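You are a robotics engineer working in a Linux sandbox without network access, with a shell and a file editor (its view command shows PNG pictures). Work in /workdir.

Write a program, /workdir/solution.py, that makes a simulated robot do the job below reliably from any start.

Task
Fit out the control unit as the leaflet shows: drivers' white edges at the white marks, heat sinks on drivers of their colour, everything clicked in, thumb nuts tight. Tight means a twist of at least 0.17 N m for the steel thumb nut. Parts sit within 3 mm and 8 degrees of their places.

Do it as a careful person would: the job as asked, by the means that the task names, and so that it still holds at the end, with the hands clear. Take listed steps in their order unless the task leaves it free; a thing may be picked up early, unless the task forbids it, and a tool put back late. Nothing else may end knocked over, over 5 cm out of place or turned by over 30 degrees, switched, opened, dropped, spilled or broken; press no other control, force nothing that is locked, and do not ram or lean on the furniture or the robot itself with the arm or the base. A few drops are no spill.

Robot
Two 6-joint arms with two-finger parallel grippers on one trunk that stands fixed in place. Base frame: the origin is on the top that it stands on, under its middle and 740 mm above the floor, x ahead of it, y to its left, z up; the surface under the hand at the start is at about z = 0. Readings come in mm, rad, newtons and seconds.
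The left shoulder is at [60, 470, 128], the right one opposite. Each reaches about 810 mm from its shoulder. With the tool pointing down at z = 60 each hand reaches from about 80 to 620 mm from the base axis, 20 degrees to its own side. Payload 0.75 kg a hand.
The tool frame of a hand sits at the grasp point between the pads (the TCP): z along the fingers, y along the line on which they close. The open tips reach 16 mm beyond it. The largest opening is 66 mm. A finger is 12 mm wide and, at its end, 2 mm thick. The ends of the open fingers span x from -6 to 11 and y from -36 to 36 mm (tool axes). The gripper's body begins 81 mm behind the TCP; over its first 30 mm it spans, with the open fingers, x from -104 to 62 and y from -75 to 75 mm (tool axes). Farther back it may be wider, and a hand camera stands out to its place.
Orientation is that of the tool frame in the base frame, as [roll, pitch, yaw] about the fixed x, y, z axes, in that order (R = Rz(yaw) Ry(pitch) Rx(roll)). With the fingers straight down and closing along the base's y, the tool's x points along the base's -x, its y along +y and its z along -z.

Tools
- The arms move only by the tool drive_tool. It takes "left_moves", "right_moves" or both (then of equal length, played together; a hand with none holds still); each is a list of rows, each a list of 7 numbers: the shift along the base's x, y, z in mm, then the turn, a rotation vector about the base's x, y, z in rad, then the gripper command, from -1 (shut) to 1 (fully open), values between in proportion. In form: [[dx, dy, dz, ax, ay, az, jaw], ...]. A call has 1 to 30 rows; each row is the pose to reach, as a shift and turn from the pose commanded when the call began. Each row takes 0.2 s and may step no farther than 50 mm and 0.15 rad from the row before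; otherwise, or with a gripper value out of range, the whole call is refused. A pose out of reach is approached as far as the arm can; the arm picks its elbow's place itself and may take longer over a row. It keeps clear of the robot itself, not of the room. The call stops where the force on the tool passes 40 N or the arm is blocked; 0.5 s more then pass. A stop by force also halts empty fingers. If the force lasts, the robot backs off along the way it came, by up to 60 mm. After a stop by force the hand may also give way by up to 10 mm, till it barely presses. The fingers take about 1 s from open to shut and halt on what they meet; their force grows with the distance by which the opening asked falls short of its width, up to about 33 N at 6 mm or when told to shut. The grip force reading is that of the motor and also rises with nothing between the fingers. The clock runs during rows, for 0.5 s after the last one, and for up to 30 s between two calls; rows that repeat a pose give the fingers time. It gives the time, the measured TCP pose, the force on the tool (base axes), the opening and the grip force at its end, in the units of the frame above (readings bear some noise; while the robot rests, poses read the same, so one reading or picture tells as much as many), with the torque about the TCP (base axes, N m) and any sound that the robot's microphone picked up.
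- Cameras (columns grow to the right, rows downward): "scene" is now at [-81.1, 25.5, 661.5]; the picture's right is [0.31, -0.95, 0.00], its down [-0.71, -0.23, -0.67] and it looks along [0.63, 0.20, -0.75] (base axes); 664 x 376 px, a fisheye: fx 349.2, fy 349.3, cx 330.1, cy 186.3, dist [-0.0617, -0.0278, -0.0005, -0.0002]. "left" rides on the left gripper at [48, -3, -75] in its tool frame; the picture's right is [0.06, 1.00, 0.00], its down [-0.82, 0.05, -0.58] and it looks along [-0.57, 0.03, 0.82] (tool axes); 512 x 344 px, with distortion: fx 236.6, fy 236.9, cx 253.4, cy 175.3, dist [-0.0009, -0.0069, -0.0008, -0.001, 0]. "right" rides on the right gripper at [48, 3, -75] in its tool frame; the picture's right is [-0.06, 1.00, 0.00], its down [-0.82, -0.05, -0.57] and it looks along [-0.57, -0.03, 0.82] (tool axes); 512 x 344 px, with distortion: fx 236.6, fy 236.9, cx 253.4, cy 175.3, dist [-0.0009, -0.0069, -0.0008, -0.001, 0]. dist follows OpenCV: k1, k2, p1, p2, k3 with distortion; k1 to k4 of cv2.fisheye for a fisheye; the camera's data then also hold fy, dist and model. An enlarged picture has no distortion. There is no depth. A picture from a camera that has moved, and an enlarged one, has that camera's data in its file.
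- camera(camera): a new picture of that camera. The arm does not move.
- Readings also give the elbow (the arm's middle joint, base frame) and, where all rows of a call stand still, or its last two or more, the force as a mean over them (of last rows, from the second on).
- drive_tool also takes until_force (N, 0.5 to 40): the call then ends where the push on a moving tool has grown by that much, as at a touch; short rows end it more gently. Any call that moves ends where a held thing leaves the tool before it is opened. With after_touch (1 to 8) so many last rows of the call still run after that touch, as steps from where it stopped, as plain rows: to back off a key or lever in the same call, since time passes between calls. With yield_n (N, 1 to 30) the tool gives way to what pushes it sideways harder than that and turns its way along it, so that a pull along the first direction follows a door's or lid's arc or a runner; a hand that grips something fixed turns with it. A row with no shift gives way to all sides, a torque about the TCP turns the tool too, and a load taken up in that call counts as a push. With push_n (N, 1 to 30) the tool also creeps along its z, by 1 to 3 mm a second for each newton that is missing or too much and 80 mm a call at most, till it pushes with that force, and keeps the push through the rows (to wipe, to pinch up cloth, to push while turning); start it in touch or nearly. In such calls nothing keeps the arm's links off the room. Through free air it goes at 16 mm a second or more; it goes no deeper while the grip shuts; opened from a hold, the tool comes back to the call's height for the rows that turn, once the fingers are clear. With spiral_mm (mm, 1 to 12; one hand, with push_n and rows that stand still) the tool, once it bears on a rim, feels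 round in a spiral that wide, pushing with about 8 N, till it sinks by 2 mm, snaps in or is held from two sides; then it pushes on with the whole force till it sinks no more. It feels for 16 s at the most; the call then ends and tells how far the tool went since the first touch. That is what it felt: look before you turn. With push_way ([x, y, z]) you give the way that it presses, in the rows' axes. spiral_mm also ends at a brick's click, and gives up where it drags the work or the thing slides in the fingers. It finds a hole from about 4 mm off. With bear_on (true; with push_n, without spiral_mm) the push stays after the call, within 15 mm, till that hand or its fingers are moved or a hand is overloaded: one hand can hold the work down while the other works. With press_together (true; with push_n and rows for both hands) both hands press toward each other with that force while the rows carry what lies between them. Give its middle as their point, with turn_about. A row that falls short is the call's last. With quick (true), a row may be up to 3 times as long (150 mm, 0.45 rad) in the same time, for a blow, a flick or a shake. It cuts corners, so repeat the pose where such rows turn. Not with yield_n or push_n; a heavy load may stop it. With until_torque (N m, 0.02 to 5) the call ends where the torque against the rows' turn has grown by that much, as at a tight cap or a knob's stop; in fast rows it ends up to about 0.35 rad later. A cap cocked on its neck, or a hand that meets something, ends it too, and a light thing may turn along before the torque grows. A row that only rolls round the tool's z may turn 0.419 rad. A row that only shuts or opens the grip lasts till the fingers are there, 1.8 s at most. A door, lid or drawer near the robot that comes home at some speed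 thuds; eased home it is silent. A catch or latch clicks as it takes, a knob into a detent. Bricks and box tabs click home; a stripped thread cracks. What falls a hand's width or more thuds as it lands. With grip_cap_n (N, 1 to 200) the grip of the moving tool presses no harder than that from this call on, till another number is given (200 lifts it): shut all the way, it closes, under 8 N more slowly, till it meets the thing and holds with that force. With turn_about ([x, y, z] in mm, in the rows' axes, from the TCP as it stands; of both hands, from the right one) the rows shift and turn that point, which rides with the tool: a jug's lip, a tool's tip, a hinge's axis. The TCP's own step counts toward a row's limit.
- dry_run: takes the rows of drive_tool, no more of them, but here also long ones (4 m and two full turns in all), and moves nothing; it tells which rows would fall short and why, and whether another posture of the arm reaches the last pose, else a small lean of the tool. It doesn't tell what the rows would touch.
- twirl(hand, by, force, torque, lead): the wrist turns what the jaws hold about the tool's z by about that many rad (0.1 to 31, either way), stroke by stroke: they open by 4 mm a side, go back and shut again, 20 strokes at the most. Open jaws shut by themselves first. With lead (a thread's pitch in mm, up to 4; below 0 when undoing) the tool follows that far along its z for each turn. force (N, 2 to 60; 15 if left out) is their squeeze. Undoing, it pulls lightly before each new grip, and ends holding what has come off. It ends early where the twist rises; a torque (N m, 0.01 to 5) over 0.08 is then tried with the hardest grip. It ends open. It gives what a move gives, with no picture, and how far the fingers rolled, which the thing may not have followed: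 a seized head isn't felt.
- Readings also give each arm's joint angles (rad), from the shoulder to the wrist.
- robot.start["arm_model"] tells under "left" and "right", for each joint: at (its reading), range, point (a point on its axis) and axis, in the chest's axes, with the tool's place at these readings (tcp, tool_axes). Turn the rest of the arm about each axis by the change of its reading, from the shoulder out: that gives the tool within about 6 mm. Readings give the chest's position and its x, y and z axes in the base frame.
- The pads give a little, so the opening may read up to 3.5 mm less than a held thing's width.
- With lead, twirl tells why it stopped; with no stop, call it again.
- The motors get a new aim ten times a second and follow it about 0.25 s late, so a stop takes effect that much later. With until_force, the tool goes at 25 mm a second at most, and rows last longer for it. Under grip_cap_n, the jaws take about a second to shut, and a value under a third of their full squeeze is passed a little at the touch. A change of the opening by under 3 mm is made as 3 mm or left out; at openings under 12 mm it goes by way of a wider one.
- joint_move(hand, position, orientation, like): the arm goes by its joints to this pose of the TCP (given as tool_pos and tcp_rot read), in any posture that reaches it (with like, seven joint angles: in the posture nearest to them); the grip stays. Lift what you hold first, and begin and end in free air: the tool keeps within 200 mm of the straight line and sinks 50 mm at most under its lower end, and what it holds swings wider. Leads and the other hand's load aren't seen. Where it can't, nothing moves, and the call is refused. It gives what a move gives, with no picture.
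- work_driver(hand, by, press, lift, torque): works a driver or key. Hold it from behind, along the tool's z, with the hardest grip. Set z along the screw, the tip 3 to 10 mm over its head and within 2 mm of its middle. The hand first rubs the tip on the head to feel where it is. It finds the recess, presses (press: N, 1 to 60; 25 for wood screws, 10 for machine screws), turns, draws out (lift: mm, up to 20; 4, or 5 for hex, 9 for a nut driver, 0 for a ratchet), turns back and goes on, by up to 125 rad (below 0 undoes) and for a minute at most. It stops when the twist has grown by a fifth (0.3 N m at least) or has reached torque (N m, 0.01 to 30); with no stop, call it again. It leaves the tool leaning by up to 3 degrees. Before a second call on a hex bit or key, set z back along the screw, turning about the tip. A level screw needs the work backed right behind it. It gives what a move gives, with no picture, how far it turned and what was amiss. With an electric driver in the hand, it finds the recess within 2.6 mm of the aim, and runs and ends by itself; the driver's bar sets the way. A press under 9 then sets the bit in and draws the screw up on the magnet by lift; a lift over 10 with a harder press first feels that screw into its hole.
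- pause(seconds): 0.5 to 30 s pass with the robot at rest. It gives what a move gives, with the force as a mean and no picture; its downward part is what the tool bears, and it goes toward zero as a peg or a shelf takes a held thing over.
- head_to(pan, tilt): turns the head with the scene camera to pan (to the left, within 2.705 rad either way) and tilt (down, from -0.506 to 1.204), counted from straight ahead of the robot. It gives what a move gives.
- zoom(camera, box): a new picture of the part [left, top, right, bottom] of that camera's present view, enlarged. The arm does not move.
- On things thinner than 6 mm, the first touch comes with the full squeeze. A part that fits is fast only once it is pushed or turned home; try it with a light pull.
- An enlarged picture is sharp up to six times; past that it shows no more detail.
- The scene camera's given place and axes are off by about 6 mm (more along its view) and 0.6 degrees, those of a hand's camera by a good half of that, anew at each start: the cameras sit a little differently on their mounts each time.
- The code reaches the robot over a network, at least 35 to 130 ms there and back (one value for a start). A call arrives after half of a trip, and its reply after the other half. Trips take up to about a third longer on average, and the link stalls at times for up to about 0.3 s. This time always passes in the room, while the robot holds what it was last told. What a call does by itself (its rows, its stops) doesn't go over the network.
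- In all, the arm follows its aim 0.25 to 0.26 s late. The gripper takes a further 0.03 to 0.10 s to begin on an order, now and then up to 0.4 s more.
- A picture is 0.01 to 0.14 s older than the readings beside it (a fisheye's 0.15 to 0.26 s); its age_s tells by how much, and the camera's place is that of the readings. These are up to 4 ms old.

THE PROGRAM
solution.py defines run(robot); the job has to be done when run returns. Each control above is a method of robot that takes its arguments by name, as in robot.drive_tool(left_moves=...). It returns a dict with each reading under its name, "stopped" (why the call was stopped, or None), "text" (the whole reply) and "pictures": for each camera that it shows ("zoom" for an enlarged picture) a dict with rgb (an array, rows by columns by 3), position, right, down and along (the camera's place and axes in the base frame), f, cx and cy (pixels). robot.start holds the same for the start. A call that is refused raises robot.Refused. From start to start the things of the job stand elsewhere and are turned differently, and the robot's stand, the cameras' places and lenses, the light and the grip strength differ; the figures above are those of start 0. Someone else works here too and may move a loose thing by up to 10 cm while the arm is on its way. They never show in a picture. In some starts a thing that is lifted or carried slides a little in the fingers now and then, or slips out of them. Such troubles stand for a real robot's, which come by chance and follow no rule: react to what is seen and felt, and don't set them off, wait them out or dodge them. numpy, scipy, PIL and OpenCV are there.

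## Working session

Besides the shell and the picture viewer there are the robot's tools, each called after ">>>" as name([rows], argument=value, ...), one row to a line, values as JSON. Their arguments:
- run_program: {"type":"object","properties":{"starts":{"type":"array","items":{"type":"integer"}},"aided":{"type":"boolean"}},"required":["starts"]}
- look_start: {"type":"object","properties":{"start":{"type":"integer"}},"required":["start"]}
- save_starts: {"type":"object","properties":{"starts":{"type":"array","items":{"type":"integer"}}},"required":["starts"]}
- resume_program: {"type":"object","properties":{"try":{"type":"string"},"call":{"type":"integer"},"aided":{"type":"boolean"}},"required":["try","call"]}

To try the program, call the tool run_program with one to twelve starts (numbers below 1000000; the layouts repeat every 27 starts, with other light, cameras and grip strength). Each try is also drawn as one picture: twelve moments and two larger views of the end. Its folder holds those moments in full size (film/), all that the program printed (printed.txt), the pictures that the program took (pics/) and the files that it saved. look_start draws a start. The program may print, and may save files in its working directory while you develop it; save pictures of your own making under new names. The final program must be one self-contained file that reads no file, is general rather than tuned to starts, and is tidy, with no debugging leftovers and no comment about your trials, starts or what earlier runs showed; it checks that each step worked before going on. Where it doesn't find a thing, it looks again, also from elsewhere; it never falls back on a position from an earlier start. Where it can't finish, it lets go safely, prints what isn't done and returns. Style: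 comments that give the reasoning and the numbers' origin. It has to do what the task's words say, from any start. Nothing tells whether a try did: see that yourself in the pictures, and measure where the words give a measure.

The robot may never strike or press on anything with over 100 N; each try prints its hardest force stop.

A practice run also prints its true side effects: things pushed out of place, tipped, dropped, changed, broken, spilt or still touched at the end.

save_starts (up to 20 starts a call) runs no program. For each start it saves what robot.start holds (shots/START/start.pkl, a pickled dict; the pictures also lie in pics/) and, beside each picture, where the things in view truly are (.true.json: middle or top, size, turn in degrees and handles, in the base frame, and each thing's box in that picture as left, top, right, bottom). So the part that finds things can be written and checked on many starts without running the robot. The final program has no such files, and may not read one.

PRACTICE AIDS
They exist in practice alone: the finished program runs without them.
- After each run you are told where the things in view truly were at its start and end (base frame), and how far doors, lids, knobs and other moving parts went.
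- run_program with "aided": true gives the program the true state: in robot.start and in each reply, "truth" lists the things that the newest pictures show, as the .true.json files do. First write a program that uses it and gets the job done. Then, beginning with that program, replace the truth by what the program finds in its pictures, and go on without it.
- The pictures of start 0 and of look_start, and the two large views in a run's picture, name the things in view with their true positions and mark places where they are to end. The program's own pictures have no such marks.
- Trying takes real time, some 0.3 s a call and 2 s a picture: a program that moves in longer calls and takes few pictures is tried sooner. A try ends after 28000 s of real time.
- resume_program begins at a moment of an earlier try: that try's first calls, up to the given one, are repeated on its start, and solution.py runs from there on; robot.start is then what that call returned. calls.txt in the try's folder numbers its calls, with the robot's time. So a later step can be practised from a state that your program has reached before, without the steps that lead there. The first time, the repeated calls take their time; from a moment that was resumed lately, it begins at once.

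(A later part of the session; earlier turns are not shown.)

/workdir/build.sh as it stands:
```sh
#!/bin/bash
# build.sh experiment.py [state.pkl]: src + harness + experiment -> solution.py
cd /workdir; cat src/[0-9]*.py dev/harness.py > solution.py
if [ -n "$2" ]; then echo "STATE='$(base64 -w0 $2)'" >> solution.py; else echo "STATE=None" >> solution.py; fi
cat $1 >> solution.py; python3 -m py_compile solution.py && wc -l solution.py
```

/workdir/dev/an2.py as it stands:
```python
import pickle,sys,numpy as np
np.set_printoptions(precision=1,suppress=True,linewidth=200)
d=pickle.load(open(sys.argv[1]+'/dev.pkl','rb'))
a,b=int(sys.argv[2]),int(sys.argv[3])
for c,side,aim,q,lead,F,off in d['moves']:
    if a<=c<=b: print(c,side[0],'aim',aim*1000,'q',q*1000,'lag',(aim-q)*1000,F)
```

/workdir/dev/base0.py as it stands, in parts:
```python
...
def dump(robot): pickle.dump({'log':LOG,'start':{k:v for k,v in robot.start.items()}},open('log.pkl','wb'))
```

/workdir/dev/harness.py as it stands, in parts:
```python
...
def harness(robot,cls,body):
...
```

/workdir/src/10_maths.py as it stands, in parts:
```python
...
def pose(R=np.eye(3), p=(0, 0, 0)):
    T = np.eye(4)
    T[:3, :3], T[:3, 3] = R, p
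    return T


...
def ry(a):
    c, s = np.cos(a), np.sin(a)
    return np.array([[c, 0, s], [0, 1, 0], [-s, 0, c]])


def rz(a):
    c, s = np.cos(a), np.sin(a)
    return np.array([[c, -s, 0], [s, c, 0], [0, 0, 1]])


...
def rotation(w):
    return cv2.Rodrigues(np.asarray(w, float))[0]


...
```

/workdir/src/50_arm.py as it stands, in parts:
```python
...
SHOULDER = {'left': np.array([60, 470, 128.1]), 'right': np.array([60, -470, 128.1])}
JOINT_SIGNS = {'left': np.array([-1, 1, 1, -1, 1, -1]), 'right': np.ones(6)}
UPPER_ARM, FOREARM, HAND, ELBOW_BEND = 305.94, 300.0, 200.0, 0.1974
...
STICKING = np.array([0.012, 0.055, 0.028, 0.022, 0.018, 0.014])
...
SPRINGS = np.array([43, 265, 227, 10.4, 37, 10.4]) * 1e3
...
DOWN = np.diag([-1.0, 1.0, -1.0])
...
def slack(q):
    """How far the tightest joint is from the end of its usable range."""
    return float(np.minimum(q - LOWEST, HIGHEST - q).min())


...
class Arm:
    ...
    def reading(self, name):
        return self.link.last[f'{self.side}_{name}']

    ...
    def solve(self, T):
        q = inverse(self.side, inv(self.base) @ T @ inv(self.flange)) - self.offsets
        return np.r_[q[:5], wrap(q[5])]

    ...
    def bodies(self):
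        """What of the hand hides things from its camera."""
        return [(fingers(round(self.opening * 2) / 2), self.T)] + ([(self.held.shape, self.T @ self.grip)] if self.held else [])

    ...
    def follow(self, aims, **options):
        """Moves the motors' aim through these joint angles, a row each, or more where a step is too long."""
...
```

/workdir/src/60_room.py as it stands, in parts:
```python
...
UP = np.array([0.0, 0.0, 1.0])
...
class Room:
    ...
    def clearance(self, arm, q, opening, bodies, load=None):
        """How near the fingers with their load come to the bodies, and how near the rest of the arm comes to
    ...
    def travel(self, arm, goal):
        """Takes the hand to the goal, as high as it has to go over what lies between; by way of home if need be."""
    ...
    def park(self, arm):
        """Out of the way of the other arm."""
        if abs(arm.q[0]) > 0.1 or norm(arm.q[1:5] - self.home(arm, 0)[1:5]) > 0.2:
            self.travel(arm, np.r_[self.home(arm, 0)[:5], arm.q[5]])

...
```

>>> run_program(starts=[1])

```text
start 1: the program ran to its end; ended at 430 s after 255 calls; force stops 1, the hardest at 40 N; side effects: cu fuse0 is still touched; picture: runs/018_start1/film.png
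truly, at the start (base frame, mm): control unit middle [314.0, 46.0, 47.0], turned -174.0 degrees; fan bridge middle [384.0, 280.0, 7.0], turned -92.0 degrees; red motor driver middle [166.0, 261.0, 7.0], turned -22.0 degrees; green motor driver middle [180.0, 460.0, 7.0], turned 167.0 degrees; blue motor driver middle [147.0, 182.0, 7.0], turned -118.0 degrees; purple motor driver middle [97.0, 348.0, 7.0], turned 133.0 degrees; red heat sink middle [297.0, 353.0, 7.0], turned 80.0 degrees; green heat sink middle [240.0, 157.0, 7.0], turned -134.0 degrees; blue heat sink middle [221.0, 452.0, 7.0], turned 165.0 degrees; purple heat sink middle [308.0, 150.0, 7.0], turned -20.0 degrees; red blade fuse middle [366.0, -286.0, 3.0], turned 149.0 degrees; blue blade fuse middle [340.0, -93.0, 3.0], turned -143.0 degrees; yellow blade fuse middle [186.0, -63.0, 3.0], turned -167.0 degrees; relay middle [217.0, -302.0, 15.0], turned -95.0 degrees; green terminal block middle [127.0, -354.0, 6.0], turned -167.0 degrees; orange terminal block middle [152.0, -196.0, 6.0], turned 56.0 degrees
truly, at the end (base frame, mm): control unit middle [315.0, 48.0, 47.0], turned -173.0 degrees; fan bridge middle [384.0, 280.0, 7.0], turned -92.0 degrees; red motor driver middle [371.0, 33.0, 52.0], turned -173.0 degrees; green motor driver middle [335.0, 28.0, 53.0], turned -173.0 degrees; blue motor driver middle [147.0, 182.0, 7.0], turned -118.0 degrees; purple motor driver middle [97.0, 348.0, 7.0], turned 133.0 degrees; red heat sink middle [372.0, 31.0, 65.0], turned -174.0 degrees; blue heat sink middle [221.0, 452.0, 7.0], turned 165.0 degrees; purple heat sink middle [308.0, 150.0, 7.0], turned -20.0 degrees; red blade fuse middle [351.0, 47.0, 99.0], turned -28.0 degrees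; blue blade fuse middle [340.0, -93.0, 3.0], turned -143.0 degrees; yellow blade fuse middle [186.0, -63.0, 3.0], turned -167.0 degrees; relay middle [217.0, -302.0, 15.0], turned -95.0 degrees; green terminal block middle [127.0, -354.0, 6.0], turned -167.0 degrees; orange terminal block middle [152.0, -196.0, 6.0], turned 56.0 degrees; steel thumb nut middle [391.0, -172.0, 7.0], turned 92.0 degrees
ravel right 1 27 21.19
[227]   held red fuse 0.52 354 [ 0.48  0.04 -0.57  0.13 -0.61  0.1 ] opening 17.3
[228]   travel left 1 34 30
[233]   giver 0.43 510 [ 5.05  2.49 -2.08  0.17  0.09  0.43]
[233]   given 0.31 275 [ 0.6   0.33  0.78  0.62 -2.27  0.64]
[234]     settle [  5.98   3.92 -10.68] [ 3.06  1.4  -0.37] [-10.08 -24.07  51.93 -52.15 -52.51  53.24]
[235]     settle [-2.74 -1.82 -4.42] [ 0.49  0.06 -0.3 ] [ -3.32 -31.97  55.07 -58.53 -51.27  57.56]
[236]     settle [-0.14  0.25 -0.36] [0.04 0.25 0.16] [ -3.59 -31.43  52.64 -56.34 -50.62  59.91]
[237]   giver 0.35 247 [-0.46  0.32  0.34  0.16  0.17  0.1 ]
[237]   given 0.41 246 [-0.09  0.55  0.51 -0.55  0.68 -1.01]
[238]     settle [ 0.41  2.05 -0.38] [ 0.44 -0.15  0.24] [ -4.24 -24.92  46.45 -67.09 -47.4   68.39]
[239]     settle [ 0.44 -0.33 -0.16] [-0.15  0.11  0.2 ] [ -4.49 -25.55  44.84 -61.26 -44.28  65.74]
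[240]   giver 0.4 240 [-0.42  0.41  0.4   0.06  0.17  0.02]
[240]   given 0.43 279 [-0.34  0.18  0.21 -0.55  1.11 -1.15]
[245]   at part [ 0.68 -0.06 -0.59  0.65  0.19  0.03] [-5.6, 9.1, -0.8]
[246]   shut 3.9 32.3 [ 1.19  0.14 -0.49  0.55  0.3  -0.33]
[250]   held red fuse 0.47 79 [-4.72 -0.24  4.4  -3.1  31.24 -0.69] opening 3.7
[250]   travel right 1 18 30
[251]   travel left 1 22 20.59
[253] TEXT ['left hand out of reach, approached as far as the arm can: row 1 (row 1: joint 5 at its end (1 is at the shoulder); short by 7.0 mm and 0.087 rad)']
[255]   unit 0.49 244 [ 0.28 -0.38  0.44  0.02  0.09  0.03] z 0.0
[255]   held red fuse 0.0 0 [-0.01  0.12  0.01  2.12 -0.    1.47] opening 3.7
[255] TROUBLE the red fuse is not in the left hand
Traceback (most recent call last):
  File "solution.py", line 1768, in harness
    body(room)
    ~~~~^^^^^^
  File "solution.py", line 1776, in body
    room.install(room.parts[k]); room.link.do('pause',seconds=.5); checkpoint(room,room.parts[k].name)
    ~~~~~~~~~~~~^^^^^^^^^^^^^^^
  File "solution.py", line 1702, in install
    self.advance(part)
    ~~~~~~~~~~~~^^^^^^
  File "solution.py", line 1696, in advance
    self.line_up(fitting.arm, seat)
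    ~~~~~~~~~~~~^^^^^^^^^^^^^^^^^^^
  File "solution.py", line 1613, in line_up
    look()
    ~~~~^^
  File "solution.py", line 1608, in look
    self.see_held(arm, view)
    ~~~~~~~~~~~~~^^^^^^^^^^^
  File "solution.py", line 1485, in see_held
    raise Trouble(f'the {part.name} is not in the {arm.side} hand')
<run_path>.Trouble: the red fuse is not in the left hand

[255] END real 307.33 cpu 24.12 sim 430.3
```

```bash
cd /workdir && cut -c1-260 runs/018_start1/printed.txt | grep -v "unit view\|calibrate\|travel" | head -150
```

```text
[4] eye left 0.8 [-0.49  0.28 -0.59  0.    0.    0.  ]
[6] eye left 0.67 [-0.5   0.25 -0.6   0.    0.    0.  ]
[10] eye right 0.91 [ 0.87 -1.72 -1.57  0.01 -0.   -0.  ]
[12] eye right 0.5 [ 0.86 -1.67 -1.58  0.01 -0.   -0.  ]
[81] CHECKPOINT set up
[81] ROUTE red driver left 0 0.0 0.27 None left 0.0 0.05
[86]   rack 0.74 304 [-1.79  1.84  2.57 -0.   -0.    0.  ]
[86]   see red driver 24 0.63 0.56 [162.49 259.5    9.11] moved [-0.61 -1.01  0.67] tilt 0.83
[88]     settle [-0.75  2.71 -2.28] [0.62 0.31 0.22] [-2.43 -5.94 -3.78 -0.32 -2.35  1.62]
[89]     settle [-0.58 -0.41 -0.69] [ 0.13  0.39 -0.09] [ -4.05 -11.7   -0.82   6.4   -4.63  -5.96]
[90]   see red driver 1 0.61 0.65 [162.98 260.13   6.7 ] moved [ 0.49  0.63 -2.4 ] tilt 0.25
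[94]   at part [ 0.24 -0.18 -0.37  0.85 -0.07  0.23] [0.4, -0.6, 3.8]
[95]   shut 16.8 33.4 [-0.26  0.15  0.24  0.82 -0.3   0.4 ]
[97]   held red driver 0.59 411 [ 0.56 -0.06 -0.07  0.04  0.23 -0.34] opening 16.8
[101]   unit 0.67 393 [-0.15  0.03 -0.4   0.05  0.01 -0.04] z -0.4
[101]   held red driver 0.5 405 [-0.14 -0.07  0.49 -0.18 -0.75  0.17] opening 16.8
[101]   miss [ 0.23 -1.46 21.01 -1.43 -0.34  0.13]
[102]     settle [-2.76 -0.29 -2.2 ] [ 0.31 -0.1   0.09] [  2.19  -9.7  -11.56   1.76   1.07   2.36]
[103]     settle [-0.09  0.57 -6.55] [ 0.51  0.39 -0.11] [  1.47 -22.72 -10.07   2.13   1.25  -0.25]
[104]     settle [ 2.24  0.53 -2.43] [ 0.24 -0.01  0.22] [ -1.42 -31.59  -1.98  -0.55  -1.21   0.97]
[107]   unit 0.75 362 [ 0.03 -0.69  0.09 -0.06 -0.08  0.34] z -0.32
[107]   held red driver 0.47 400 [ 0.14 -0.01  0.1  -0.12 -0.55 -0.11] opening 16.8
[107]   miss [ 0.09  0.15 -3.14 -0.67 -0.66 -0.5 ]
[107]   height [ 0.09  0.15  5.66 -0.67 -0.66 -0.5 ] [-1.4, 0.4, 2.4]
[108]   height [ 0.06  0.25  5.19 -0.69 -0.62 -0.47] [-0.9, 0.6, 2.2]
[109]   height [ 0.09  0.25  4.89 -0.7  -0.63  0.05] [-2.7, 1.1, 6.3]
[110]   height [ 0.08  0.15  4.89 -0.73 -0.59  0.33] [-3.9, 3.4, 6.9]
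[111] STOPPED drive_tool stopped in row 2 (left hand): it sank and bears again, or is held from two sides; the commanded pose is now the measured one
[111]   height [-0.13  0.14  1.75 -1.94 -1.01  0.22] [4.8, -7.5, 6.4]
[112]     press 6 [3.6, -4.4, 7.9] [365.69  29.33  52.07]
[113]     press 12 [8.7, -10.1, 13.8] [365.6   29.61  51.87]
[114]     press 17 [3.9, -6.5, 15.3] [365.69  29.83  51.77]
[115] TEXT ['heard: snap']
[115]     press 22 [6.6, -11.5, 18.2] [365.24  30.1   50.88]
[116]   height [ 0.63 -0.25  0.56 -1.69 -0.75  0.1 ] [1.4, -2.8, -8.9]
[116]   sounds ['snap']
[119]   unit 0.65 487 [-0.09  0.3  -0.41  0.02  0.17  0.03] z -0.73
[119] RESULT red driver 0.6 [ 0.05 -1.09  3.04 -0.32 -0.83 -0.09]
[120] CHECKPOINT red driver
[120] ROUTE green driver left 1 6.88 9.32 None left 6.88 8.8
[125]   see green driver 24 0.67 0.37 [177.21 459.08  10.02] moved [-0.86 -1.67  3.42] tilt 4.18
[125]   see green driver 570 0.67 0.37 [177.21 459.09  10.02] moved [-0.86 -1.66  3.42] tilt 4.35
[127]     settle [ 3.93 -2.65 16.45] [ 0.15 -2.74 -0.35] [ 21.62  47.01  12.83  -5.65 -50.1   19.58]
[128]     settle [-1.47  1.04  0.  ] [-0.39 -0.08  0.02] [ 12.09  55.12   6.16  -2.97 -47.97   7.75]
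[129]   see green driver 1 0.87 0.57 [176.91 458.92   7.56] moved [-0.31 -0.17 -2.46] tilt 1.02
[130]     settle [0.31 0.15 0.  ] [ 0.01 -0.06  0.21] [ 10.1   54.95   6.72  -2.66 -47.51   9.26]
[131]   see green driver 1 0.87 0.51 [176.81 459.1    7.35] moved [-0.09  0.18 -0.21] tilt 1.31
[134]   at part [ 0.11 -0.18 -0.9   0.14 -0.17 -0.41] [0.8, 0.9, 4.0]
[135]   shut 23.6 33.0 [ 0.29  0.02 -0.13  0.15  0.17 -0.39]
[137]   held green driver 0.92 314 [-0.02 -0.15 -0.53 -0.33 -1.    0.67] opening 23.6
[141]   unit 0.68 343 [-0.25 -0.4   0.46 -0.09 -0.06 -0.  ] z -0.27
[141]   held green driver 0.74 311 [ 0.05 -0.07  0.2  -0.64 -0.48 -0.26] opening 23.6
[141]   miss [-2.79 -1.89 30.13 -0.8   0.92 -0.35]
[142]     settle [-0.38 -8.17 -5.58] [-0.16  0.01 -0.18] [ 19.23  13.28  67.06   1.61 -61.68  20.47]
[143]     settle [ 2.24  1.16 -5.94] [ 0.28 -0.2   0.67] [ 15.86  11.83  51.67  -3.28 -44.1   23.9 ]
[144]     settle [-0.26  2.53 -6.23] [0.97 0.35 0.09] [ 15.3    2.6   46.87  -8.98 -46.38  26.14]
[147]   unit 0.66 359 [ 0.19 -0.14  0.02  0.04 -0.01  0.01] z -0.25
[147]   held green driver 0.72 305 [-1.76  0.11  3.28  0.41  1.5  -0.57] opening 24.0
[147]   miss [-0.5   0.13 -7.14 -0.63  0.88 -0.69]
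[148]     settle [ 4.02  2.34 -2.66] [ 0.43  0.09 -0.43] [  9.24 -16.22  73.65 -14.79 -64.67  18.25]
[149]     settle [-1.77 -0.68 -2.87] [-0.08 -0.12  0.55] [ 11.69  -5.28  44.15 -13.99 -40.59  22.57]
[150]     settle [ 0.53  0.82 -6.08] [ 0.28  0.42 -0.13] [  9.35 -17.84  45.46 -12.86 -39.7   17.27]
[153]   unit 0.67 340 [-0.49 -0.47 -0.16 -0.03 -0.05  0.31] z -0.42
[153]   held green driver 0.79 309 [-0.29  0.06  0.98 -0.35 -2.37  0.  ] opening 23.8
[153]   miss [ 0.09  0.01 -4.31 -0.09 -2.79 -0.15]
[153]   height [ 0.09  0.01  4.49 -0.09 -2.79 -0.15] [-9.1, 10.3, 7.6]
[154]   height [ 0.52  0.09  4.43 -0.26 -2.86  0.33] [-3.4, 4.4, 10.4]
[155]   height [ 0.35 -0.03  4.34  0.03 -2.99 -0.29] [4.9, -5.2, 16.6]
[156]   height [ 0.35 -0.03  4.34  0.03 -2.99 -0.29] [-0.2, 0.0, 14.1]
[157]   height [-0.2   0.15  3.19 -1.18 -2.9   0.77] [10.3, -14.8, 13.7]
[157]   height [-0.2   0.15  3.19 -1.18 -2.9   0.77] [10.3, -14.8, 13.7]
[159]     press 6 [-10.1, -0.9, 9.4] [331.15  26.67  51.72]
[160]     press 12 [-12.1, -1.2, 16.2] [331.24  26.75  51.51]
[161]     press 17 [-7.4, -8.4, 27.9] [331.23  26.93  51.31]
[162] STOPPED drive_tool stopped in row 3 (left hand): the force on the tool passed its limit at 40 N (the readings are from after the stop); the commanded pose is now the measured one
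[163]   height [ 0.2   0.14  2.8  -1.67  0.72  0.71] [9.3, -10.2, 9.0]
[163]   sounds []
[166]   unit 0.63 300 [-0.78 -0.06  0.02 -0.02  0.03  0.07] z -0.39
[166] RESULT green driver 0.79 [-0.02  0.24  2.86  0.3   0.3  -0.19]
[167] CHECKPOINT green driver
[167] ROUTE red sink left 1 0.0 0.23 None left 0.0 0.11
[172]   see red sink 12 0.88 0.21 [293.33 351.45   5.85] moved [-1.38 -1.19  0.15] tilt 0.62
[174]     settle [-9.26  5.4   4.19] [-0.93  1.7  -0.22] [-16.43  12.43  29.11  23.01 -73.54 -35.28]
[175]     settle [ 0.71 -1.63  1.01] [-0.03 -0.26 -0.12] [-10.94  13.45  31.95  20.88 -73.37 -30.57]
[176]     settle [-0.43  0.44 -0.77] [-0.07  0.33 -0.03] [-14.61  10.23  32.43  25.74 -75.32 -38.01]
[177]   see red sink 1 0.81 0.19 [293.49 351.82   6.36] moved [0.17 0.37 0.51] tilt 0.84
[179]   at part [-0.4  -0.14 -0.61 -0.39 -0.06 -0.1 ] [0.3, 0.4, 4.5]
[180]   shut 12.8 33.0 [-0.4  -0.14 -0.22 -0.5  -0.09 -0.1 ]
[182]   held red sink 0.8 322 [ 0.62 -0.09 -0.43  0.02 -0.05  0.4 ] opening 12.8
[186]   unit 0.89 232 [ 0.14 -0.37  0.03  0.04  0.   -0.01] z -0.37
[186]   held red sink 0.82 258 [-0.09 -0.14  0.17 -0.6  -0.08 -0.11] opening 12.8
[186]   miss [-1.38  0.97 33.5   1.06  0.31 -0.43]
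[187]     settle [-1.93 -9.7  -2.94] [-1.16 -2.38  0.41] [  7.45  18.23   7.43   2.68 -18.84  -5.09]
[188]     settle [ 1.78 -0.93 -2.34] [-0.47  0.01  0.13] [ 3.78 15.16  5.15  7.64 -7.08 -6.84]
[189]     settle [ 1.51  0.26 -2.18] [ 0.13 -0.12 -0.2 ] [  2.45  10.25   6.79   4.57  -4.33 -11.25]
[192]   unit 0.93 183 [-0.59 -0.39 -0.09 -0.03  0.05  0.1 ] z -0.46
[192]   held red sink 0.61 298 [-0.22  0.26  0.57  1.17  0.    0.05] opening 12.8
[192]   miss [-0.09 -0.47 -1.45 -1.3  -0.33 -0.06]
[195]   unit 0.93 186 [-0.    0.27  0.01 -0.01 -0.02  0.01] z -0.45
[195]   held red sink 0.6 299 [ 0.02 -0.01 -0.04 -0.02 -0.09  0.12] opening 12.8
[195]   miss [-0.01 -0.27 -1.5  -1.25 -0.57  0.19]
[195]   height [-0.01 -0.27  1.5  -1.25 -0.57  0.19] [-3.3, 3.7, 11.2]
[196]   height [-0.43 -0.06  1.53 -1.01 -0.5   0.1 ] [3.1, -3.5, 19.1]
[197]   height [-0.56  0.13  1.25 -0.81 -0.39  0.1 ] [3.9, -6.0, 21.0]
[198] TEXT ['heard: snap']
[198]   height [-0.51 -0.18  0.55 -0.76 -0.36 -0.36] [3.2, -3.6, 22.7]
[199]   height [-0.25 -0.06  0.54 -0.91 -0.44 -0.3 ] [-8.1, 9.0, -1.9]
[199]   sounds ['snap']
[202]   unit 0.9 236 [ 0.   -0.01  0.01  0.04 -0.02 -0.04] z -0.44
[202] RESULT red sink 0.63 [-0.13  0.04  0.25  0.22  0.44 -0.31]
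[203] CHECKPOINT red sink
[203] ROUTE red fuse right 1 21.92 22.91 [290. -90. 150.] left 0.0 0.06
[210]   see red fuse 24 0.75 0.77 [ 361.77 -287.57    3.22] moved [ 1.59 -1.15  0.05] tilt 0.92
[212]     settle [-3.17 -2.53 -7.34] [-0.57  0.73  0.04] [  0.22 -14.21  -9.84   2.42   7.46  -3.17]
[213]     settle [-0.24  0.02  0.11] [-0.2 -0.  -0. ] [ -1.92 -15.03  -8.7    5.15   3.75  -6.18]
[214]   see red fuse 1 0.77 0.6 [ 359.72 -290.44    2.98] moved [-2.06 -2.87 -0.23] tilt 1.06
[215]     settle [ 0.38 -0.69 -0.52] [-0.2   0.07  0.12] [ -0.65 -17.07  -7.71   6.85   2.54  -3.5 ]
[216]   see red fuse 1 0.73 0.55 [ 359.52 -290.46    3.45] moved [-0.2  -0.02  0.47] tilt 0.91
[220]   at part [ 0.29  0.42 -0.59  0.16 -0.01 -0.05] [-1.9, -0.7, 2.8]
[221]   shut 17.3 32.8 [ 0.05  0.86 -0.56 -0.19 -0.12 -0.02]
[223]   held red fuse 0.55 354 [-0.67 -0.87 -0.39 -0.17  0.63 -0.36] opening 17.3
[227]   held red fuse 0.52 354 [ 0.48  0.04 -0.57  0.13 -0.61  0.1 ] opening 17.3
[233]   giver 0.43 510 [ 5.05  2.49 -2.08  0.17  0.09  0.43]
[233]   given 0.31 275 [ 0.6   0.33  0.78  0.62 -2.27  0.64]
[234]     settle [  5.98   3.92 -10.68] [ 3.06  1.4  -0.37] [-10.08 -24.07  51.93 -52.15 -52.51  53.24]
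[235]     settle [-2.74 -1.82 -4.42] [ 0.49  0.06 -0.3 ] [ -3.32 -31.97  55.07 -58.53 -51.27  57.56]
[236]     settle [-0.14  0.25 -0.36] [0.04 0.25 0.16] [ -3.59 -31.43  52.64 -56.34 -50.62  59.91]
[237]   giver 0.35 247 [-0.46  0.32  0.34  0.16  0.17  0.1 ]
[237]   given 0.41 246 [-0.09  0.55  0.51 -0.55  0.68 -1.01]
[238]     settle [ 0.41  2.05 -0.38] [ 0.44 -0.15  0.24] [ -4.24 -24.92  46.45 -67.09 -47.4   68.39]
[239]     settle [ 0.44 -0.33 -0.16] [-0.15  0.11  0.2 ] [ -4.49 -25.55  44.84 -61.26 -44.28  65.74]
[240]   giver 0.4 240 [-0.42  0.41  0.4   0.06  0.17  0.02]
[240]   given 0.43 279 [-0.34  0.18  0.21 -0.55  1.11 -1.15]
[245]   at part [ 0.68 -0.06 -0.59  0.65  0.19  0.03] [-5.6, 9.1, -0.8]
[246]   shut 3.9 32.3 [ 1.19  0.14 -0.49  0.55  0.3  -0.33]
[250]   held red fuse 0.47 79 [-4.72 -0.24  4.4  -3.1  31.24 -0.69] opening 3.7
[253] TEXT ['left hand out of reach, approached as far as the arm can: row 1 (row 1: joint 5 at its end (1 is at the shoulder); short by 7.0 mm and 0.087 rad)']
[255]   unit 0.49 244 [ 0.28 -0.38  0.44  0.02  0.09  0.03] z 0.0
[255]   held red fuse 0.0 0 [-0.01  0.12  0.01  2.12 -0.    1.47] opening 3.7
[255] TROUBLE the red fuse is not in the left hand
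Traceback (most recent call last):
  File "solution.py", line 1768, in harness
    body(room)
    ~~~~^^^^^^
  File "solution.py", line 1776, in body
    room.install(room.parts[k]); room.link.do('pause',seconds=.5); checkpoint(room,room.parts[k].name)
    ~~~~~~~~~~~~^^^^^^^^^^^^^^^
  File "solution.py", line 1702, in install
    self.advance(part)
    ~~~~~~~~~~~~^^^^^^
```

```bash
cd /workdir && python3 dev/an2.py runs/018_start1 98 128 | cut -c1-220; sed -n 108,126p runs/018_start1/calls.txt | tr '\n' ';'; ls runs/018_start1
```

```text
99 l aim [-945.5  738.1  868.2  -12.5 1573.2  511.8] q [-947.5  748.1  863.8   -9.  1581.   513.5] lag [  2.  -10.    4.4  -3.5  -7.9  -1.6] [2.1, -3.8, 3.8]
100 l aim [-945.5  738.1  868.2  -12.5 1573.2  511.8] q [-947.2  748.6  865.6   -9.  1577.8  513.8] lag [  1.7 -10.5   2.6  -3.6  -4.7  -2. ] [0.5, -1.1, 2.0]
102 l aim [-944.7  745.8  966.9   -7.3 1462.1  514.5] q [-949.9  732.5  972.5  -12.  1464.   510.1] lag [ 5.2 13.4 -5.6  4.8 -1.9  4.4] [-7.2, 7.6, 8.4]
103 l aim [-938.5  747.6  956.2  -11.9 1467.8  522.8] q [-942.9  747.2  960.2  -17.  1469.6  521. ] lag [ 4.5  0.4 -4.1  5.1 -1.7  1.7] [-2.5, -0.2, 5.0]
104 l aim [-939.2  734.7  957.7  -11.5 1468.   520.2] q [-940.7  743.1  953.6  -14.  1472.2  517.2] lag [ 1.6 -8.4  4.   2.5 -4.2  3. ] [2.0, -3.6, 9.8]
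105 l aim [-939.1  734.7  957.6  -27.5 1478.1  525. ] q [-941.2  744.7  953.1  -24.  1478.2  523.7] lag [  2.1 -10.    4.6  -3.5  -0.1   1.3] [2.1, -1.4, 2.8]
106 l aim [-939.2  734.7  957.6  -20.1 1470.3  518.7] q [-940.7  744.8  954.6  -24.  1476.6  524.2] lag [  1.6 -10.1   3.1   3.9  -6.3  -5.5] [-1.4, 0.4, 2.4]
108 l aim [-939.2  734.7  957.7  -19.3 1470.6  509.8] q [-939.8  742.4  959.7  -24.  1472.   523.2] lag [  0.7  -7.6  -2.    4.7  -1.3 -13.4] [-0.9, 0.6, 2.2]
109 l aim [-939.1  735.2  959.7  -18.4 1468.9  501.5] q [-939.8  742.5  960.4  -24.  1471.   514.2] lag [  0.7  -7.3  -0.7   5.6  -2.2 -12.7] [-2.7, 1.1, 6.3]
110 l aim [-939.1  736.8  965.6  -17.5 1462.3  502.4] q [-940.1  742.2  961.   -23.  1470.8  508.9] lag [ 1.  -5.4  4.6  5.5 -8.5 -6.5] [-3.9, 3.4, 6.9]
112 l aim [-940.7  771.5  933.2  -17.2 1501.7  508.7] q [-941.4  765.2  929.4  -19.  1499.5  508.6] lag [0.8 6.3 3.8 1.8 2.3 0.1] [3.6, -4.4, 7.9]
113 l aim [-940.   783.7  940.9  -15.4 1500.6  508.8] q [-941.3  762.9  934.3  -19.  1495.9  507.8] lag [ 1.2 20.9  6.6  3.6  4.7  1. ] [8.7, -10.1, 13.8]
114 l aim [-939.5  793.9  947.3  -13.8 1499.8  508.8] q [-940.9  763.4  933.7  -19.  1497.   508.1] lag [ 1.4 30.6 13.6  5.2  2.9  0.7] [3.9, -6.5, 15.3]
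115 l aim [-938.9  804.2  953.7  -11.9 1498.8  508.8] q [-942.1  759.5  943.8  -17.  1488.7  507.9] lag [ 3.1 44.7  9.9  5.1 10.1  0.9] [6.6, -11.5, 18.2]
116 l aim [-943.5  727.9  941.9  -17.5 1487.5  508.9] q [-942.9  758.3  946.2  -17.  1485.5  509.1] lag [ -0.5 -30.4  -4.4  -0.5   2.   -0.2] [1.4, -2.8, -8.9]
117 l aim [-943.5  727.9  941.9  -17.5 1487.5  508.9] q [-942.4  757.1  952.   -17.  1475.9  509.7] lag [ -1.1 -29.2 -10.2  -0.5  11.6  -0.8] [5.2, -7.3, 2.2]
118 l aim [-944.1  690.7  827.7  -17.5 1612.6  507. ] q [-944.3  728.8  817.   -17.  1615.2  507.7] lag [  0.2 -38.1  10.7  -0.5  -2.6  -0.7] [-0.6, 1.1, -4.3]
121 l aim [-944.1  690.7  827.7  -17.5 1612.6  507. ] q [-944.1  725.6  823.4  -16.  1608.   507.9] lag [ -0.  -34.9   4.3  -1.5   4.6  -0.9] [-1.0, 0.6, -1.0]
123 l aim [-148.8 -192.4 2441.3   37.8 1337.9   40.5] q [-169.  -220.4 2421.7   40.  1380.7   30. ] lag [ 20.1  28.   19.6  -2.2 -42.8  10.5] [6.2, -2.0, -1.3]
124 l aim [-148.8 -192.4 2441.3   37.8 1337.9   40.5] q [-168.6 -220.9 2423.3   40.2 1381.6   30.3] lag [ 19.8  28.5  18.   -2.3 -43.6  10.2] [6.1, -2.6, -1.2]
126 l aim [-148.8 -192.4 2441.3   37.8 1337.9   40.5] q [-169.3 -224.6 2426.3   41.9 1379.3   29.8] lag [ 20.5  32.2  15.   -4.  -41.4  10.7] [4.7, -1.5, -1.2]
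127 l aim [-204.8 -201.3 2555.6   77.2 1188.6  -46.7] q [-229.5 -258.5 2536.7   79.8 1241.7  -68.3] lag [ 24.6  57.2  18.8  -2.6 -53.1  21.6] [0.4, 0.6, 4.0]
128 l aim [-181.8 -122.6 2570.4   72.1 1139.8  -28.1] q [-196.9 -188.  2558.2   72.  1190.7  -37.9] lag [ 15.1  65.3  12.2   0.  -51.    9.8] [0.4, -1.0, 4.4]
108 185.6 s drive_tool;109 186.5 s drive_tool;110 187.5 s drive_tool;111 195.4 s drive_tool;112 196.5 s drive_tool;113 197.8 s drive_tool;114 198.9 s drive_tool;115 200.3 s drive_tool;116 201.4 s drive_tool;117 203.1 s drive_tool;118 205.1 s drive_tool;119 205.1 s zoom;120 206.3 s pause;121 208.3 s drive_tool;122 212.9 s drive_tool;123 213.9 s drive_tool;124 214.8 s drive_tool;125 214.9 s zoom;126 217.6 s drive_tool;calls.txt
dev.pkl
film
film.png
pics
printed.txt
solution.py
state_120.pkl
state_167.pkl
state_203.pkl
state_81.pkl
```

```bash
cd /workdir && cat > dev/x_sag.py <<'E'
def body(room):
    rnd=np.random.default_rng(1); out=[]
    for a in room.arms:
        sg=np.sign(SHOULDER[a.side][1]); n=0
        while n<(22 if a.side=='left' else 10):
            r=rnd.uniform(150,560); w=-sg*rnd.uniform(0.0,0.9)
            R=rotation([*rnd.uniform(-0.9,0.9,2),0])@DOWN@rz(rnd.uniform(-3,3))
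            T=pose(R,SHOULDER[a.side]*[1,1,0]+[r*np.cos(w),r*np.sin(w),rnd.uniform(150,220)])
            q=a.solve(T)
            if slack(q)<0.15 or min(room.clearance(a,q,66,room.bodies()))<29 or T[0,3]>480: continue
            n+=1; room.travel(a,q)
            for s in (1,-1):
                t=s*np.array([1,1,-1,1,1,1.]); w=q-t*1.3*STICKING
                a.follow([w,w,*(w+(q-w)*k for k in (0.4,0.7,0.9,1,1,1))])
                raw=np.array(a.reading('joint angles'))[[0,1,3,4,5,6]]*JOINT_SIGNS[a.side]
                out.append((a.side,q,t,raw,a.q,a.reading('force')))
        room.park(a)
    pickle.dump(out,open('sag.pkl','wb'))
def run(robot): harness(robot,Job,body)
E
./build.sh dev/x_sag.py runs/018_start1/state_81.pkl
```

```text
1790 solution.py
```

>>> resume_program(try="018_start1", call=81)

```text
start 1: the program ran to its end; ended at 436 s after 110 calls; force stops 0; side effects: none; picture: runs/019_start1/film.png
truly, at the start (base frame, mm): control unit middle [314.0, 46.0, 47.0], turned -174.0 degrees; fan bridge middle [384.0, 280.0, 7.0], turned -92.0 degrees; red motor driver middle [166.0, 261.0, 7.0], turned -22.0 degrees; green motor driver middle [180.0, 460.0, 7.0], turned 167.0 degrees; blue motor driver middle [147.0, 182.0, 7.0], turned -118.0 degrees; purple motor driver middle [97.0, 348.0, 7.0], turned 133.0 degrees; red heat sink middle [297.0, 353.0, 7.0], turned 80.0 degrees; green heat sink middle [240.0, 157.0, 7.0], turned -134.0 degrees; blue heat sink middle [221.0, 452.0, 7.0], turned 165.0 degrees; purple heat sink middle [308.0, 150.0, 7.0], turned -20.0 degrees; red blade fuse middle [366.0, -286.0, 3.0], turned 149.0 degrees; blue blade fuse middle [340.0, -93.0, 3.0], turned -143.0 degrees;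 yellow blade fuse middle [186.0, -63.0, 3.0], turned -167.0 degrees; relay middle [217.0, -302.0, 15.0], turned -95.0 degrees; green terminal block middle [127.0, -354.0, 6.0], turned -167.0 degrees; orange terminal block middle [152.0, -196.0, 6.0], turned 56.0 degrees
truly, at the end (base frame, mm): control unit middle [314.0, 46.0, 47.0], turned -174.0 degrees; fan bridge middle [384.0, 280.0, 7.0], turned -92.0 degrees; red motor driver middle [166.0, 261.0, 7.0], turned -22.0 degrees; green motor driver middle [180.0, 460.0, 7.0], turned 167.0 degrees; blue motor driver middle [147.0, 182.0, 7.0], turned -118.0 degrees; purple motor driver middle [97.0, 348.0, 7.0], turned 133.0 degrees; red heat sink middle [297.0, 353.0, 7.0], turned 80.0 degrees; blue heat sink middle [221.0, 452.0, 7.0], turned 165.0 degrees; purple heat sink middle [308.0, 150.0, 7.0], turned -20.0 degrees; red blade fuse middle [366.0, -286.0, 3.0], turned 149.0 degrees; blue blade fuse middle [340.0, -93.0, 3.0], turned -143.0 degrees; yellow blade fuse middle [186.0, -63.0, 3.0], turned -167.0 degrees; relay middle [217.0, -302.0, 15.0], turned -95.0 degrees; green terminal block middle [127.0, -354.0, 6.0], turned -167.0 degrees; orange terminal block middle [152.0, -196.0, 6.0], turned 56.0 degrees; steel thumb nut middle [391.0, -172.0, 7.0], turned 92.0 degrees
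[81]   travel left 1 33 30
[85]   travel left 1 13 30
[88]   travel left 1 18 30
[92]   travel left 1 10 30
[95]   travel left 1 22 30
[99]   travel left 1 18 30
[102]   travel left 1 16 30
[105]   travel left 1 20 30
[108]   travel left 1 14 30
[112]   travel left 1 15 30
[116]   travel left 1 14 30
[119]   travel left 1 12 30
[123]   travel left 1 15 30
[127]   travel left 1 19 30
[131]   travel left 1 17 30
[134]   travel left 1 17 30
[137]   travel left 1 20 30
[140]   travel left 1 15 30
[143]   travel left 1 14 30
[146]   travel left 1 13 30
[149]   travel left 1 14 30
[153]   travel left 1 17 30
[156]   travel left 1 9 30
[157]   travel right 1 25 30
[161]   travel right 1 14 30
[165]   travel right 1 14 30
[169]   travel right 1 14 30
[172]   travel right 1 15 30
[175]   travel right 1 7 30
[178]   travel right 1 10 30
[181]   travel right 1 17 30
[184]   travel right 1 12 30
[187]   travel right 1 11 30
[190]   travel right 1 12 30
[191] END real 153.15 cpu 2.8 sim 436.1
```

```bash
cd /workdir && grep -v travel runs/019_start1/printed.txt | cut -c1-250 | head; cat > dev/an3.py <<'E'
import pickle,sys,numpy as np
sys.path.insert(0,'/workdir'); from solution import *
np.set_printoptions(precision=1,suppress=True,linewidth=200)
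o=pickle.load(open(sys.argv[1]+'/sag.pkl','rb'))
Q=[];S=[];B=[]
for a,b in zip(o[::2],o[1::2]):
    q=a[1]; la,lb=q-a[3],q-b[3]
    Q.append(q);S.append((la+lb)/2*1000);B.append((la-lb)*a[2]*1000)
    print(a[0][0],np.round(q,2).tolist(),'sag',S[-1],'band',B[-1])
Q,S,B=map(np.array,(Q,S,B))
def feats(q):
    up,fore=rz(q[0])@ry(q[1]+ELBOW_BEND),rz(q[0])@ry(q[1]+q[2]); R4=fore@rz(q[3]); R=R4@ry(q[4])@rz(q[5])
    axes=[UP,up[:,1],up[:,1],fore[:,2],R4[:,1],R[:,2]]
    vs=[(up[:,2],1),(fore[:,2],2),(R[:,2],4),(R[:,0],5)]
    return np.array([[np.cross(v,-UP)@ax*(j<=last) for v,last in vs] for j,ax in enumerate(axes)])
F=np.array([feats(q) for q in Q])
for j in range(6):
    A=np.c_[F[:,j],np.ones(len(Q))]; c=np.linalg.lstsq(A,S[:,j],rcond=1e-6)[0]
    g=np.abs(A[:,:4]@c[:4]); cb=np.linalg.lstsq(np.c_[np.ones(len(Q)),g],B[:,j],rcond=1e-6)[0]
    print(j,'coef',c,'res',(A@c-S[:,j]).std().round(1),'band',np.round(cb,2).tolist(),(cb[0]+cb[1]*g-B[:,j]).std().round(1), 'moment',c[:4]*SPRINGS[j]/1e6)
E
python3 dev/an3.py runs/019_start1
```

```text
[191] END real 153.15 cpu 2.8 sim 436.1
l [-0.4, 0.27, 1.71, -0.88, 1.76, -1.43] sag [  1.7 -20.8  -4.   -3.6   2.4  -2.4] band [ 4. 39. 18.  7. 14.  6.]
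l [-0.51, -0.38, 2.16, -0.3, 1.15, -2.62] sag [ 2.2 -9.2 -7.4 -0.8  2.6  2.1] band [ 5. 25. 12.  0.  7.  3.]
l [-0.71, -0.48, 2.18, 0.6, 1.49, -0.89] sag [ 0.7 -8.6 -5.6  4.4 -0.  -2.7] band [ 3. 26. 19.  5.  9.  8.]
l [-0.48, 0.3, 1.37, 0.53, 1.79, -0.4] sag [  0.7 -24.4  -4.5   2.2  -0.1  -2.4] band [ 7. 40. 15.  9.  8. 11.]
l [-0.14, 0.01, 1.83, 0.19, 1.76, 1.85] sag [ -0.3 -15.9  -4.9  -0.2   3.6  -3.8] band [ 7. 34. 12.  7.  5.  6.]
l [-0.99, 0.45, 1.24, 0.55, 1.49, 0.54] sag [ -0.9 -26.2  -5.9   4.3   1.1  -2.1] band [ 3. 42. 16.  6.  6.  7.]
l [-0.24, -0.3, 2.12, -0.31, 1.7, 0.69] sag [  0.3 -10.4  -3.3  -1.7  -0.2   1.5] band [ 0. 26. 16.  9.  9. -4.]
l [-0.95, 0.24, 1.51, 0.43, 1.62, -1.31] sag [  0.1 -21.6  -5.2   4.6  -1.4  -0.8] band [10. 35. 14.  2. -2.  7.]
l [-0.12, 0.19, 1.74, -0.82, 1.23, -1.55] sag [  2.2 -23.4  -5.3  -4.6   3.4  -0.8] band [ 4. 38. 17. 11. 11.  1.]
l [-0.41, 0.2, 1.66, -0.53, 1.63, -0.2] sag [  0.8 -19.8  -6.8  -2.4   3.8   1.4] band [ 7. 36. 14.  9.  7.  4.]
l [-0.73, 0.02, 1.63, 0.27, 1.3, -1.42] sag [  0.5 -21.3  -5.    1.2  -0.9  -0.7] band [ 5. 34. 16.  2.  7.  9.]
l [-1.19, -0.19, 2.05, 0.4, 1.67, -0.4] sag [  0.4 -11.8  -4.3   3.4  -1.   -3.9] band [10. 35. 19.  5.  9.  4.]
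l [-0.16, -0.36, 2.33, -0.95, 1.14, -0.53] sag [ -1.7 -10.3  -6.3  -6.7   0.2  -3.8] band [ 8. 25. 15.  7. 10.  7.]
l [-0.35, -0.6, 2.25, 0.18, 1.38, 1.36] sag [-4.3 -5.8 -6.6  1.3  0.9 -7.7] band [-3. 22. 16. 11.  9. -1.]
l [-0.8, 0.43, 1.23, 0.41, 1.39, 0.82] sag [  1.1 -27.1  -0.7   1.4  -6.   -3.5] band [ 4. 38. 10.  5.  2.  3.]
l [-0.6, -0.28, 2.07, -0.22, 1.83, -0.44] sag [ 1.2 -9.2 -7.1 -0.8  2.6  0.5] band [ 3. 31. 20.  4. 13.  8.]
l [-0.43, -0.48, 2.11, 0.23, 1.78, -2.47] sag [-0.1 -8.7 -5.5  0.7  1.3 -0.4] band [ 1. 24. 20.  5. 11.  5.]
l [0.09, -0.19, 2.21, -0.59, 1.65, -1.15] sag [ -0.1 -11.8  -4.5  -4.8   3.5  -0.8] band [ 4. 29. 16.  7.  7.  9.]
l [0.41, -0.51, 2.19, -0.5, 1.77, 0.09] sag [  0.3 -13.1  -2.5  -4.1   1.6   0. ] band [ 0. 22. 18.  5.  8.  4.]
l [0.31, -0.31, 2.29, -0.64, 1.64, -1.02] sag [ -0.1 -10.8  -4.9  -3.6   0.7  -1.3] band [ 7. 28. 16.  7.  7.  5.]
l [-0.31, 0.01, 1.91, 0.32, 1.66, 0.27] sag [ -0.4 -15.1  -7.9   1.4   5.3  -1.6] band [ 7. 29. 14.  6.  4.  9.]
l [-0.2, 0.1, 1.87, -0.2, 1.87, -1.3] sag [  1.7 -18.3  -2.2  -2.1  -0.7   0.2] band [ 1. 35. 17.  5.  8.  5.]
r [0.39, 0.06, 1.93, -0.08, 1.94, -0.1] sag [  0.6 -18.1  -3.    2.2   1.8   4.9] band [ 5. 31. 19.  6. 10.  7.]
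r [1.04, 0.23, 1.65, -1.11, 1.52, -1.34] sag [ -0.2 -23.2  -2.6  -8.2  -1.8   1.4] band [ 7. 34. 14.  5.  7. -3.]
r [0.44, -0.29, 2.01, 0.04, 1.43, -0.03] sag [  1.5 -12.6  -4.2   2.5  -0.8   5. ] band [ 5. 21. 10.  4.  5.  9.]
r [0.22, -0.64, 2.36, 0.49, 0.99, -1.3] sag [-2.  -8.2 -4.5  6.8 -0.1 -4.1] band [ -5.  21.  13.   7.   4. -12.]
r [0.25, -0.34, 2.06, -0.06, 1.51, 0.12] sag [ -0.6 -10.7  -3.7   1.   -2.7  -2.1] band [ 9. 35. 22.  1. 12.  7.]
r [0.52, -0.17, 2.05, -0.14, 1.61, 0.53] sag [  1.4 -14.3  -1.8  -4.4   0.2   0.1] band [ 3. 25. 14.  4.  7.  5.]
r [0.42, -0.25, 1.97, -0.06, 1.73, -0.29] sag [ -1.2 -15.7  -2.4  -1.3  -2.4  -2.2] band [ 5. 30. 16.  4.  8.  7.]
r [0.31, -0.47, 2.07, -0.02, 1.44, -1.96] sag [-2.1 -9.4 -4.7  3.9 -0.3  0.2] band [14. 23. 15.  1.  7. 12.]
r [0.51, -0.16, 2.02, -0.14, 1.6, -0.97] sag [ -1.6 -13.9  -3.4  -1.    0.7  -2.8] band [ 2. 30. 16.  5.  7.  2.]
r [0.13, -0.09, 1.94, 0.38, 0.81, -1.17] sag [ -0.9 -18.5  -3.3   6.2  -2.6  -0.9] band [ 1. 33. 19.  5. 10.  2.]
0 coef [0. 0. 0. 0. 0.] res 1.4 band [4.47, 0.0] 3.8 moment [0. 0. 0. 0.]
1 coef [-20.  -17.6  -3.    0.4   2.8] res 1.5 band [13.92, 0.92] 2.9 moment [-5.3 -4.7 -0.8  0.1]
2 coef [ 0.  -0.1 -0.7 -0.6 -4.7] res 1.7 band [15.09, 1.9] 2.8 moment [ 0.  -0.  -0.2 -0.1]
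3 coef [ 0.   0.  -8.4  1.1  0.1] res 1.6 band [4.39, 0.4] 2.5 moment [ 0.   0.  -0.1  0. ]
4 coef [ 0.   0.  -4.   1.5  0.3] res 2.0 band [7.31, 0.42] 3.1 moment [ 0.   0.  -0.1  0.1]
5 coef [ 0.   0.   0.   1.2 -1. ] res 2.5 band [4.76, -0.04] 4.7 moment [0. 0. 0. 0.]
```

```bash
cd /workdir && cat dev/mont.py; sed -n 1,124p dev/common.py | grep -n "^def " ; ls runs/018_start1/pics | tail -14
```

```text
import sys,cv2,numpy as np
out=sys.argv[1]; n=int(sys.argv[2]); sz=int(sys.argv[3]); ims=[]
for f in sys.argv[4:]:
    im=cv2.imread(f)
    if im is None: continue
    s=sz/max(im.shape[:2]); im=cv2.resize(im,None,fx=s,fy=s,interpolation=cv2.INTER_AREA if s<1 else cv2.INTER_CUBIC)
    cv2.putText(im,f.split('/')[-1][:-4],(3,12),0,0.45,(0,255,255),1); ims.append(im)
H=max(i.shape[0] for i in ims); W=max(i.shape[1] for i in ims)
ims=[cv2.copyMakeBorder(i,0,H-i.shape[0],0,W-i.shape[1],0) for i in ims]
while len(ims)%n: ims.append(ims[0]*0)
cv2.imwrite(out,np.vstack([np.hstack(ims[i:i+n]) for i in range(0,len(ims),n)]))
3:def log(*a): print(*[np.round(x,2) if isinstance(x,(float,np.floating)) else x for x in a])
5:def camT(d): 
8:def draw(view,bodies,up=2,gain=1.3,others=()):
19:def grid(ims,n,name='/workdir/m.png'):
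24:def label(im,t):
26:def refine_dims(build,P,free,views,Ts,others=None,rounds=4,reach=(6,4,3,2.5),sig=2.0,verbose=True):
60:def thin(sh,keep):
63:def refine2(solids,P,free,obs,Ts,reach=(6,4,3,2.5),sig=2.0,cut=None,spacing=.5,posereg=None,T0=None):
102:def myname(n):
105:def crop(view,X,half,bodies,size=200,others=()):
113:def load_views(run):
119:def view_of(v):
121:def load_plan(run,k=0):
260_zoom.json
260_zoom.png
264_zoom.json
264_zoom.png
271_zoom.json
271_zoom.png
275_zoom.json
275_zoom.png
278_zoom.json
278_zoom.png
289_zoom.json
289_zoom.png
294_zoom.json
294_zoom.png
```

```bash
cd /workdir && sed -n '1,25p;102,124p' dev/common.py; rm -f m.png; P=runs/018_start1/pics; python3 dev/mont.py m.png 3 512 $P/264_zoom.png $P/271_zoom.png $P/275_zoom.png $P/278_zoom.png $P/289_zoom.png $P/294_zoom.png
```

```text
import pickle,glob,sys,time,json
for _f in sorted(glob.glob('/workdir/src/[0-9]*.py')): exec(compile(open(_f).read(),_f,'exec'))
def log(*a): print(*[np.round(x,2) if isinstance(x,(float,np.floating)) else x for x in a])
np.set_printoptions(precision=3,suppress=True,linewidth=170)
def camT(d): 
    R=np.array([d['right'],d['down'],d['along']]).T
    U,_,V=np.linalg.svd(R); return pose(U@V,d['position'])
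def draw(view,bodies,up=2,gain=1.3,others=()):
    im=cv2.resize(np.clip(view.rgb*gain,0,255).astype('u1')[:,:,::-1],None,fx=up,fy=up,interpolation=cv2.INTER_CUBIC)
    im=np.ascontiguousarray(im)
    for i,(sh,T) in enumerate(bodies):
        o=Outline(view,sh,T,[b for j,b in enumerate(bodies) if j!=i]+list(others),most=3000)
        if not len(o.points): continue
        at,off,st=o.match(view,T,2.5)
        for p,f,s,c in zip(at,off,st,o.crease):
            col=(0,255,0) if abs(f)<1 and s>0.3 else ((255,0,255) if not c else (255,200,0))
            cv2.circle(im,tuple(np.round((p+.5)*up-.5).astype(int).tolist()),1 if up>=2 else 0,col,-1)
    return im
def grid(ims,n,name='/workdir/m.png'):
    H=max(i.shape[0] for i in ims); W=max(i.shape[1] for i in ims)
    ims=[cv2.copyMakeBorder(i,0,H-i.shape[0],0,W-i.shape[1],0) for i in ims]
    while len(ims)%n: ims.append(np.zeros_like(ims[0]))
    cv2.imwrite(name,np.vstack([np.hstack(ims[i:i+n]) for i in range(0,len(ims),n)]))
def label(im,t):
    cv2.putText(im,t,(3,13),0,0.45,(0,0,0),3); cv2.putText(im,t,(3,13),0,0.45,(0,255,255),1); return im
def myname(n):
    for a,b in KN.items(): n=n.replace(a,b)
    return {'relay':'white relay','fan bridge':'orange bridge','steel thumb nut':'steel nut','square fan':'black fan'}.get(n,n)
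def crop(view,X,half,bodies,size=200,others=()):
    s=view.scale(X); p=view.project(X); up=size/2/(half*s)
    im=cv2.warpAffine(np.clip(view.rgb/view.gain*1.1,0,255).astype('u1')[:,:,::-1],np.array([[up,0,size/2-up*p[0]],[0,up,size/2-up*p[1]]]),(size,size),flags=cv2.INTER_CUBIC)
    for sh,T in bodies:
        o=Outline(view,sh,T,others,most=500)
        if len(o.points):
            for q in (view.project(carry(T,o.points))-p)*up+size/2: cv2.circle(im,tuple(q.round().astype(int).tolist()),0,(0,255,255),-1)
    return im
def load_views(run):
    D=pickle.load(open(run+'/dev.pkl','rb')); js=[(f,json.load(open(f))) for f in sorted(glob.glob(run+'/pics/*_zoom.json'))]; k=0
    for v in D['views']:
        while abs(js[k][1]['f']-v['f'])>.06 or abs(js[k][1]['cx']-v['c'][0])>.06 or abs(js[k][1]['cy']-v['c'][1])>.06: k+=1
        v['pic']=dict(js[k][1]); v['file']=js[k][0][:-4]+'png'; k+=1
    return D
def view_of(v):
    return View(dict(v['pic'],rgb=cv2.imread(v['file'])[:,:,::-1]),v['T'],v['tint'])
def load_plan(run,k=0):
    fs=sorted(glob.glob(run+'/pics/*.json')); i=[n for n,f in enumerate(fs) if f.endswith('scene.json') and '000_' not in f][k]
    ps=[dict(json.load(open(f)),rgb=cv2.imread(f[:-4]+'png')[:,:,::-1]) for f in fs[i:i+9]]
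    return stitched(ps[0],ps[1:])
```

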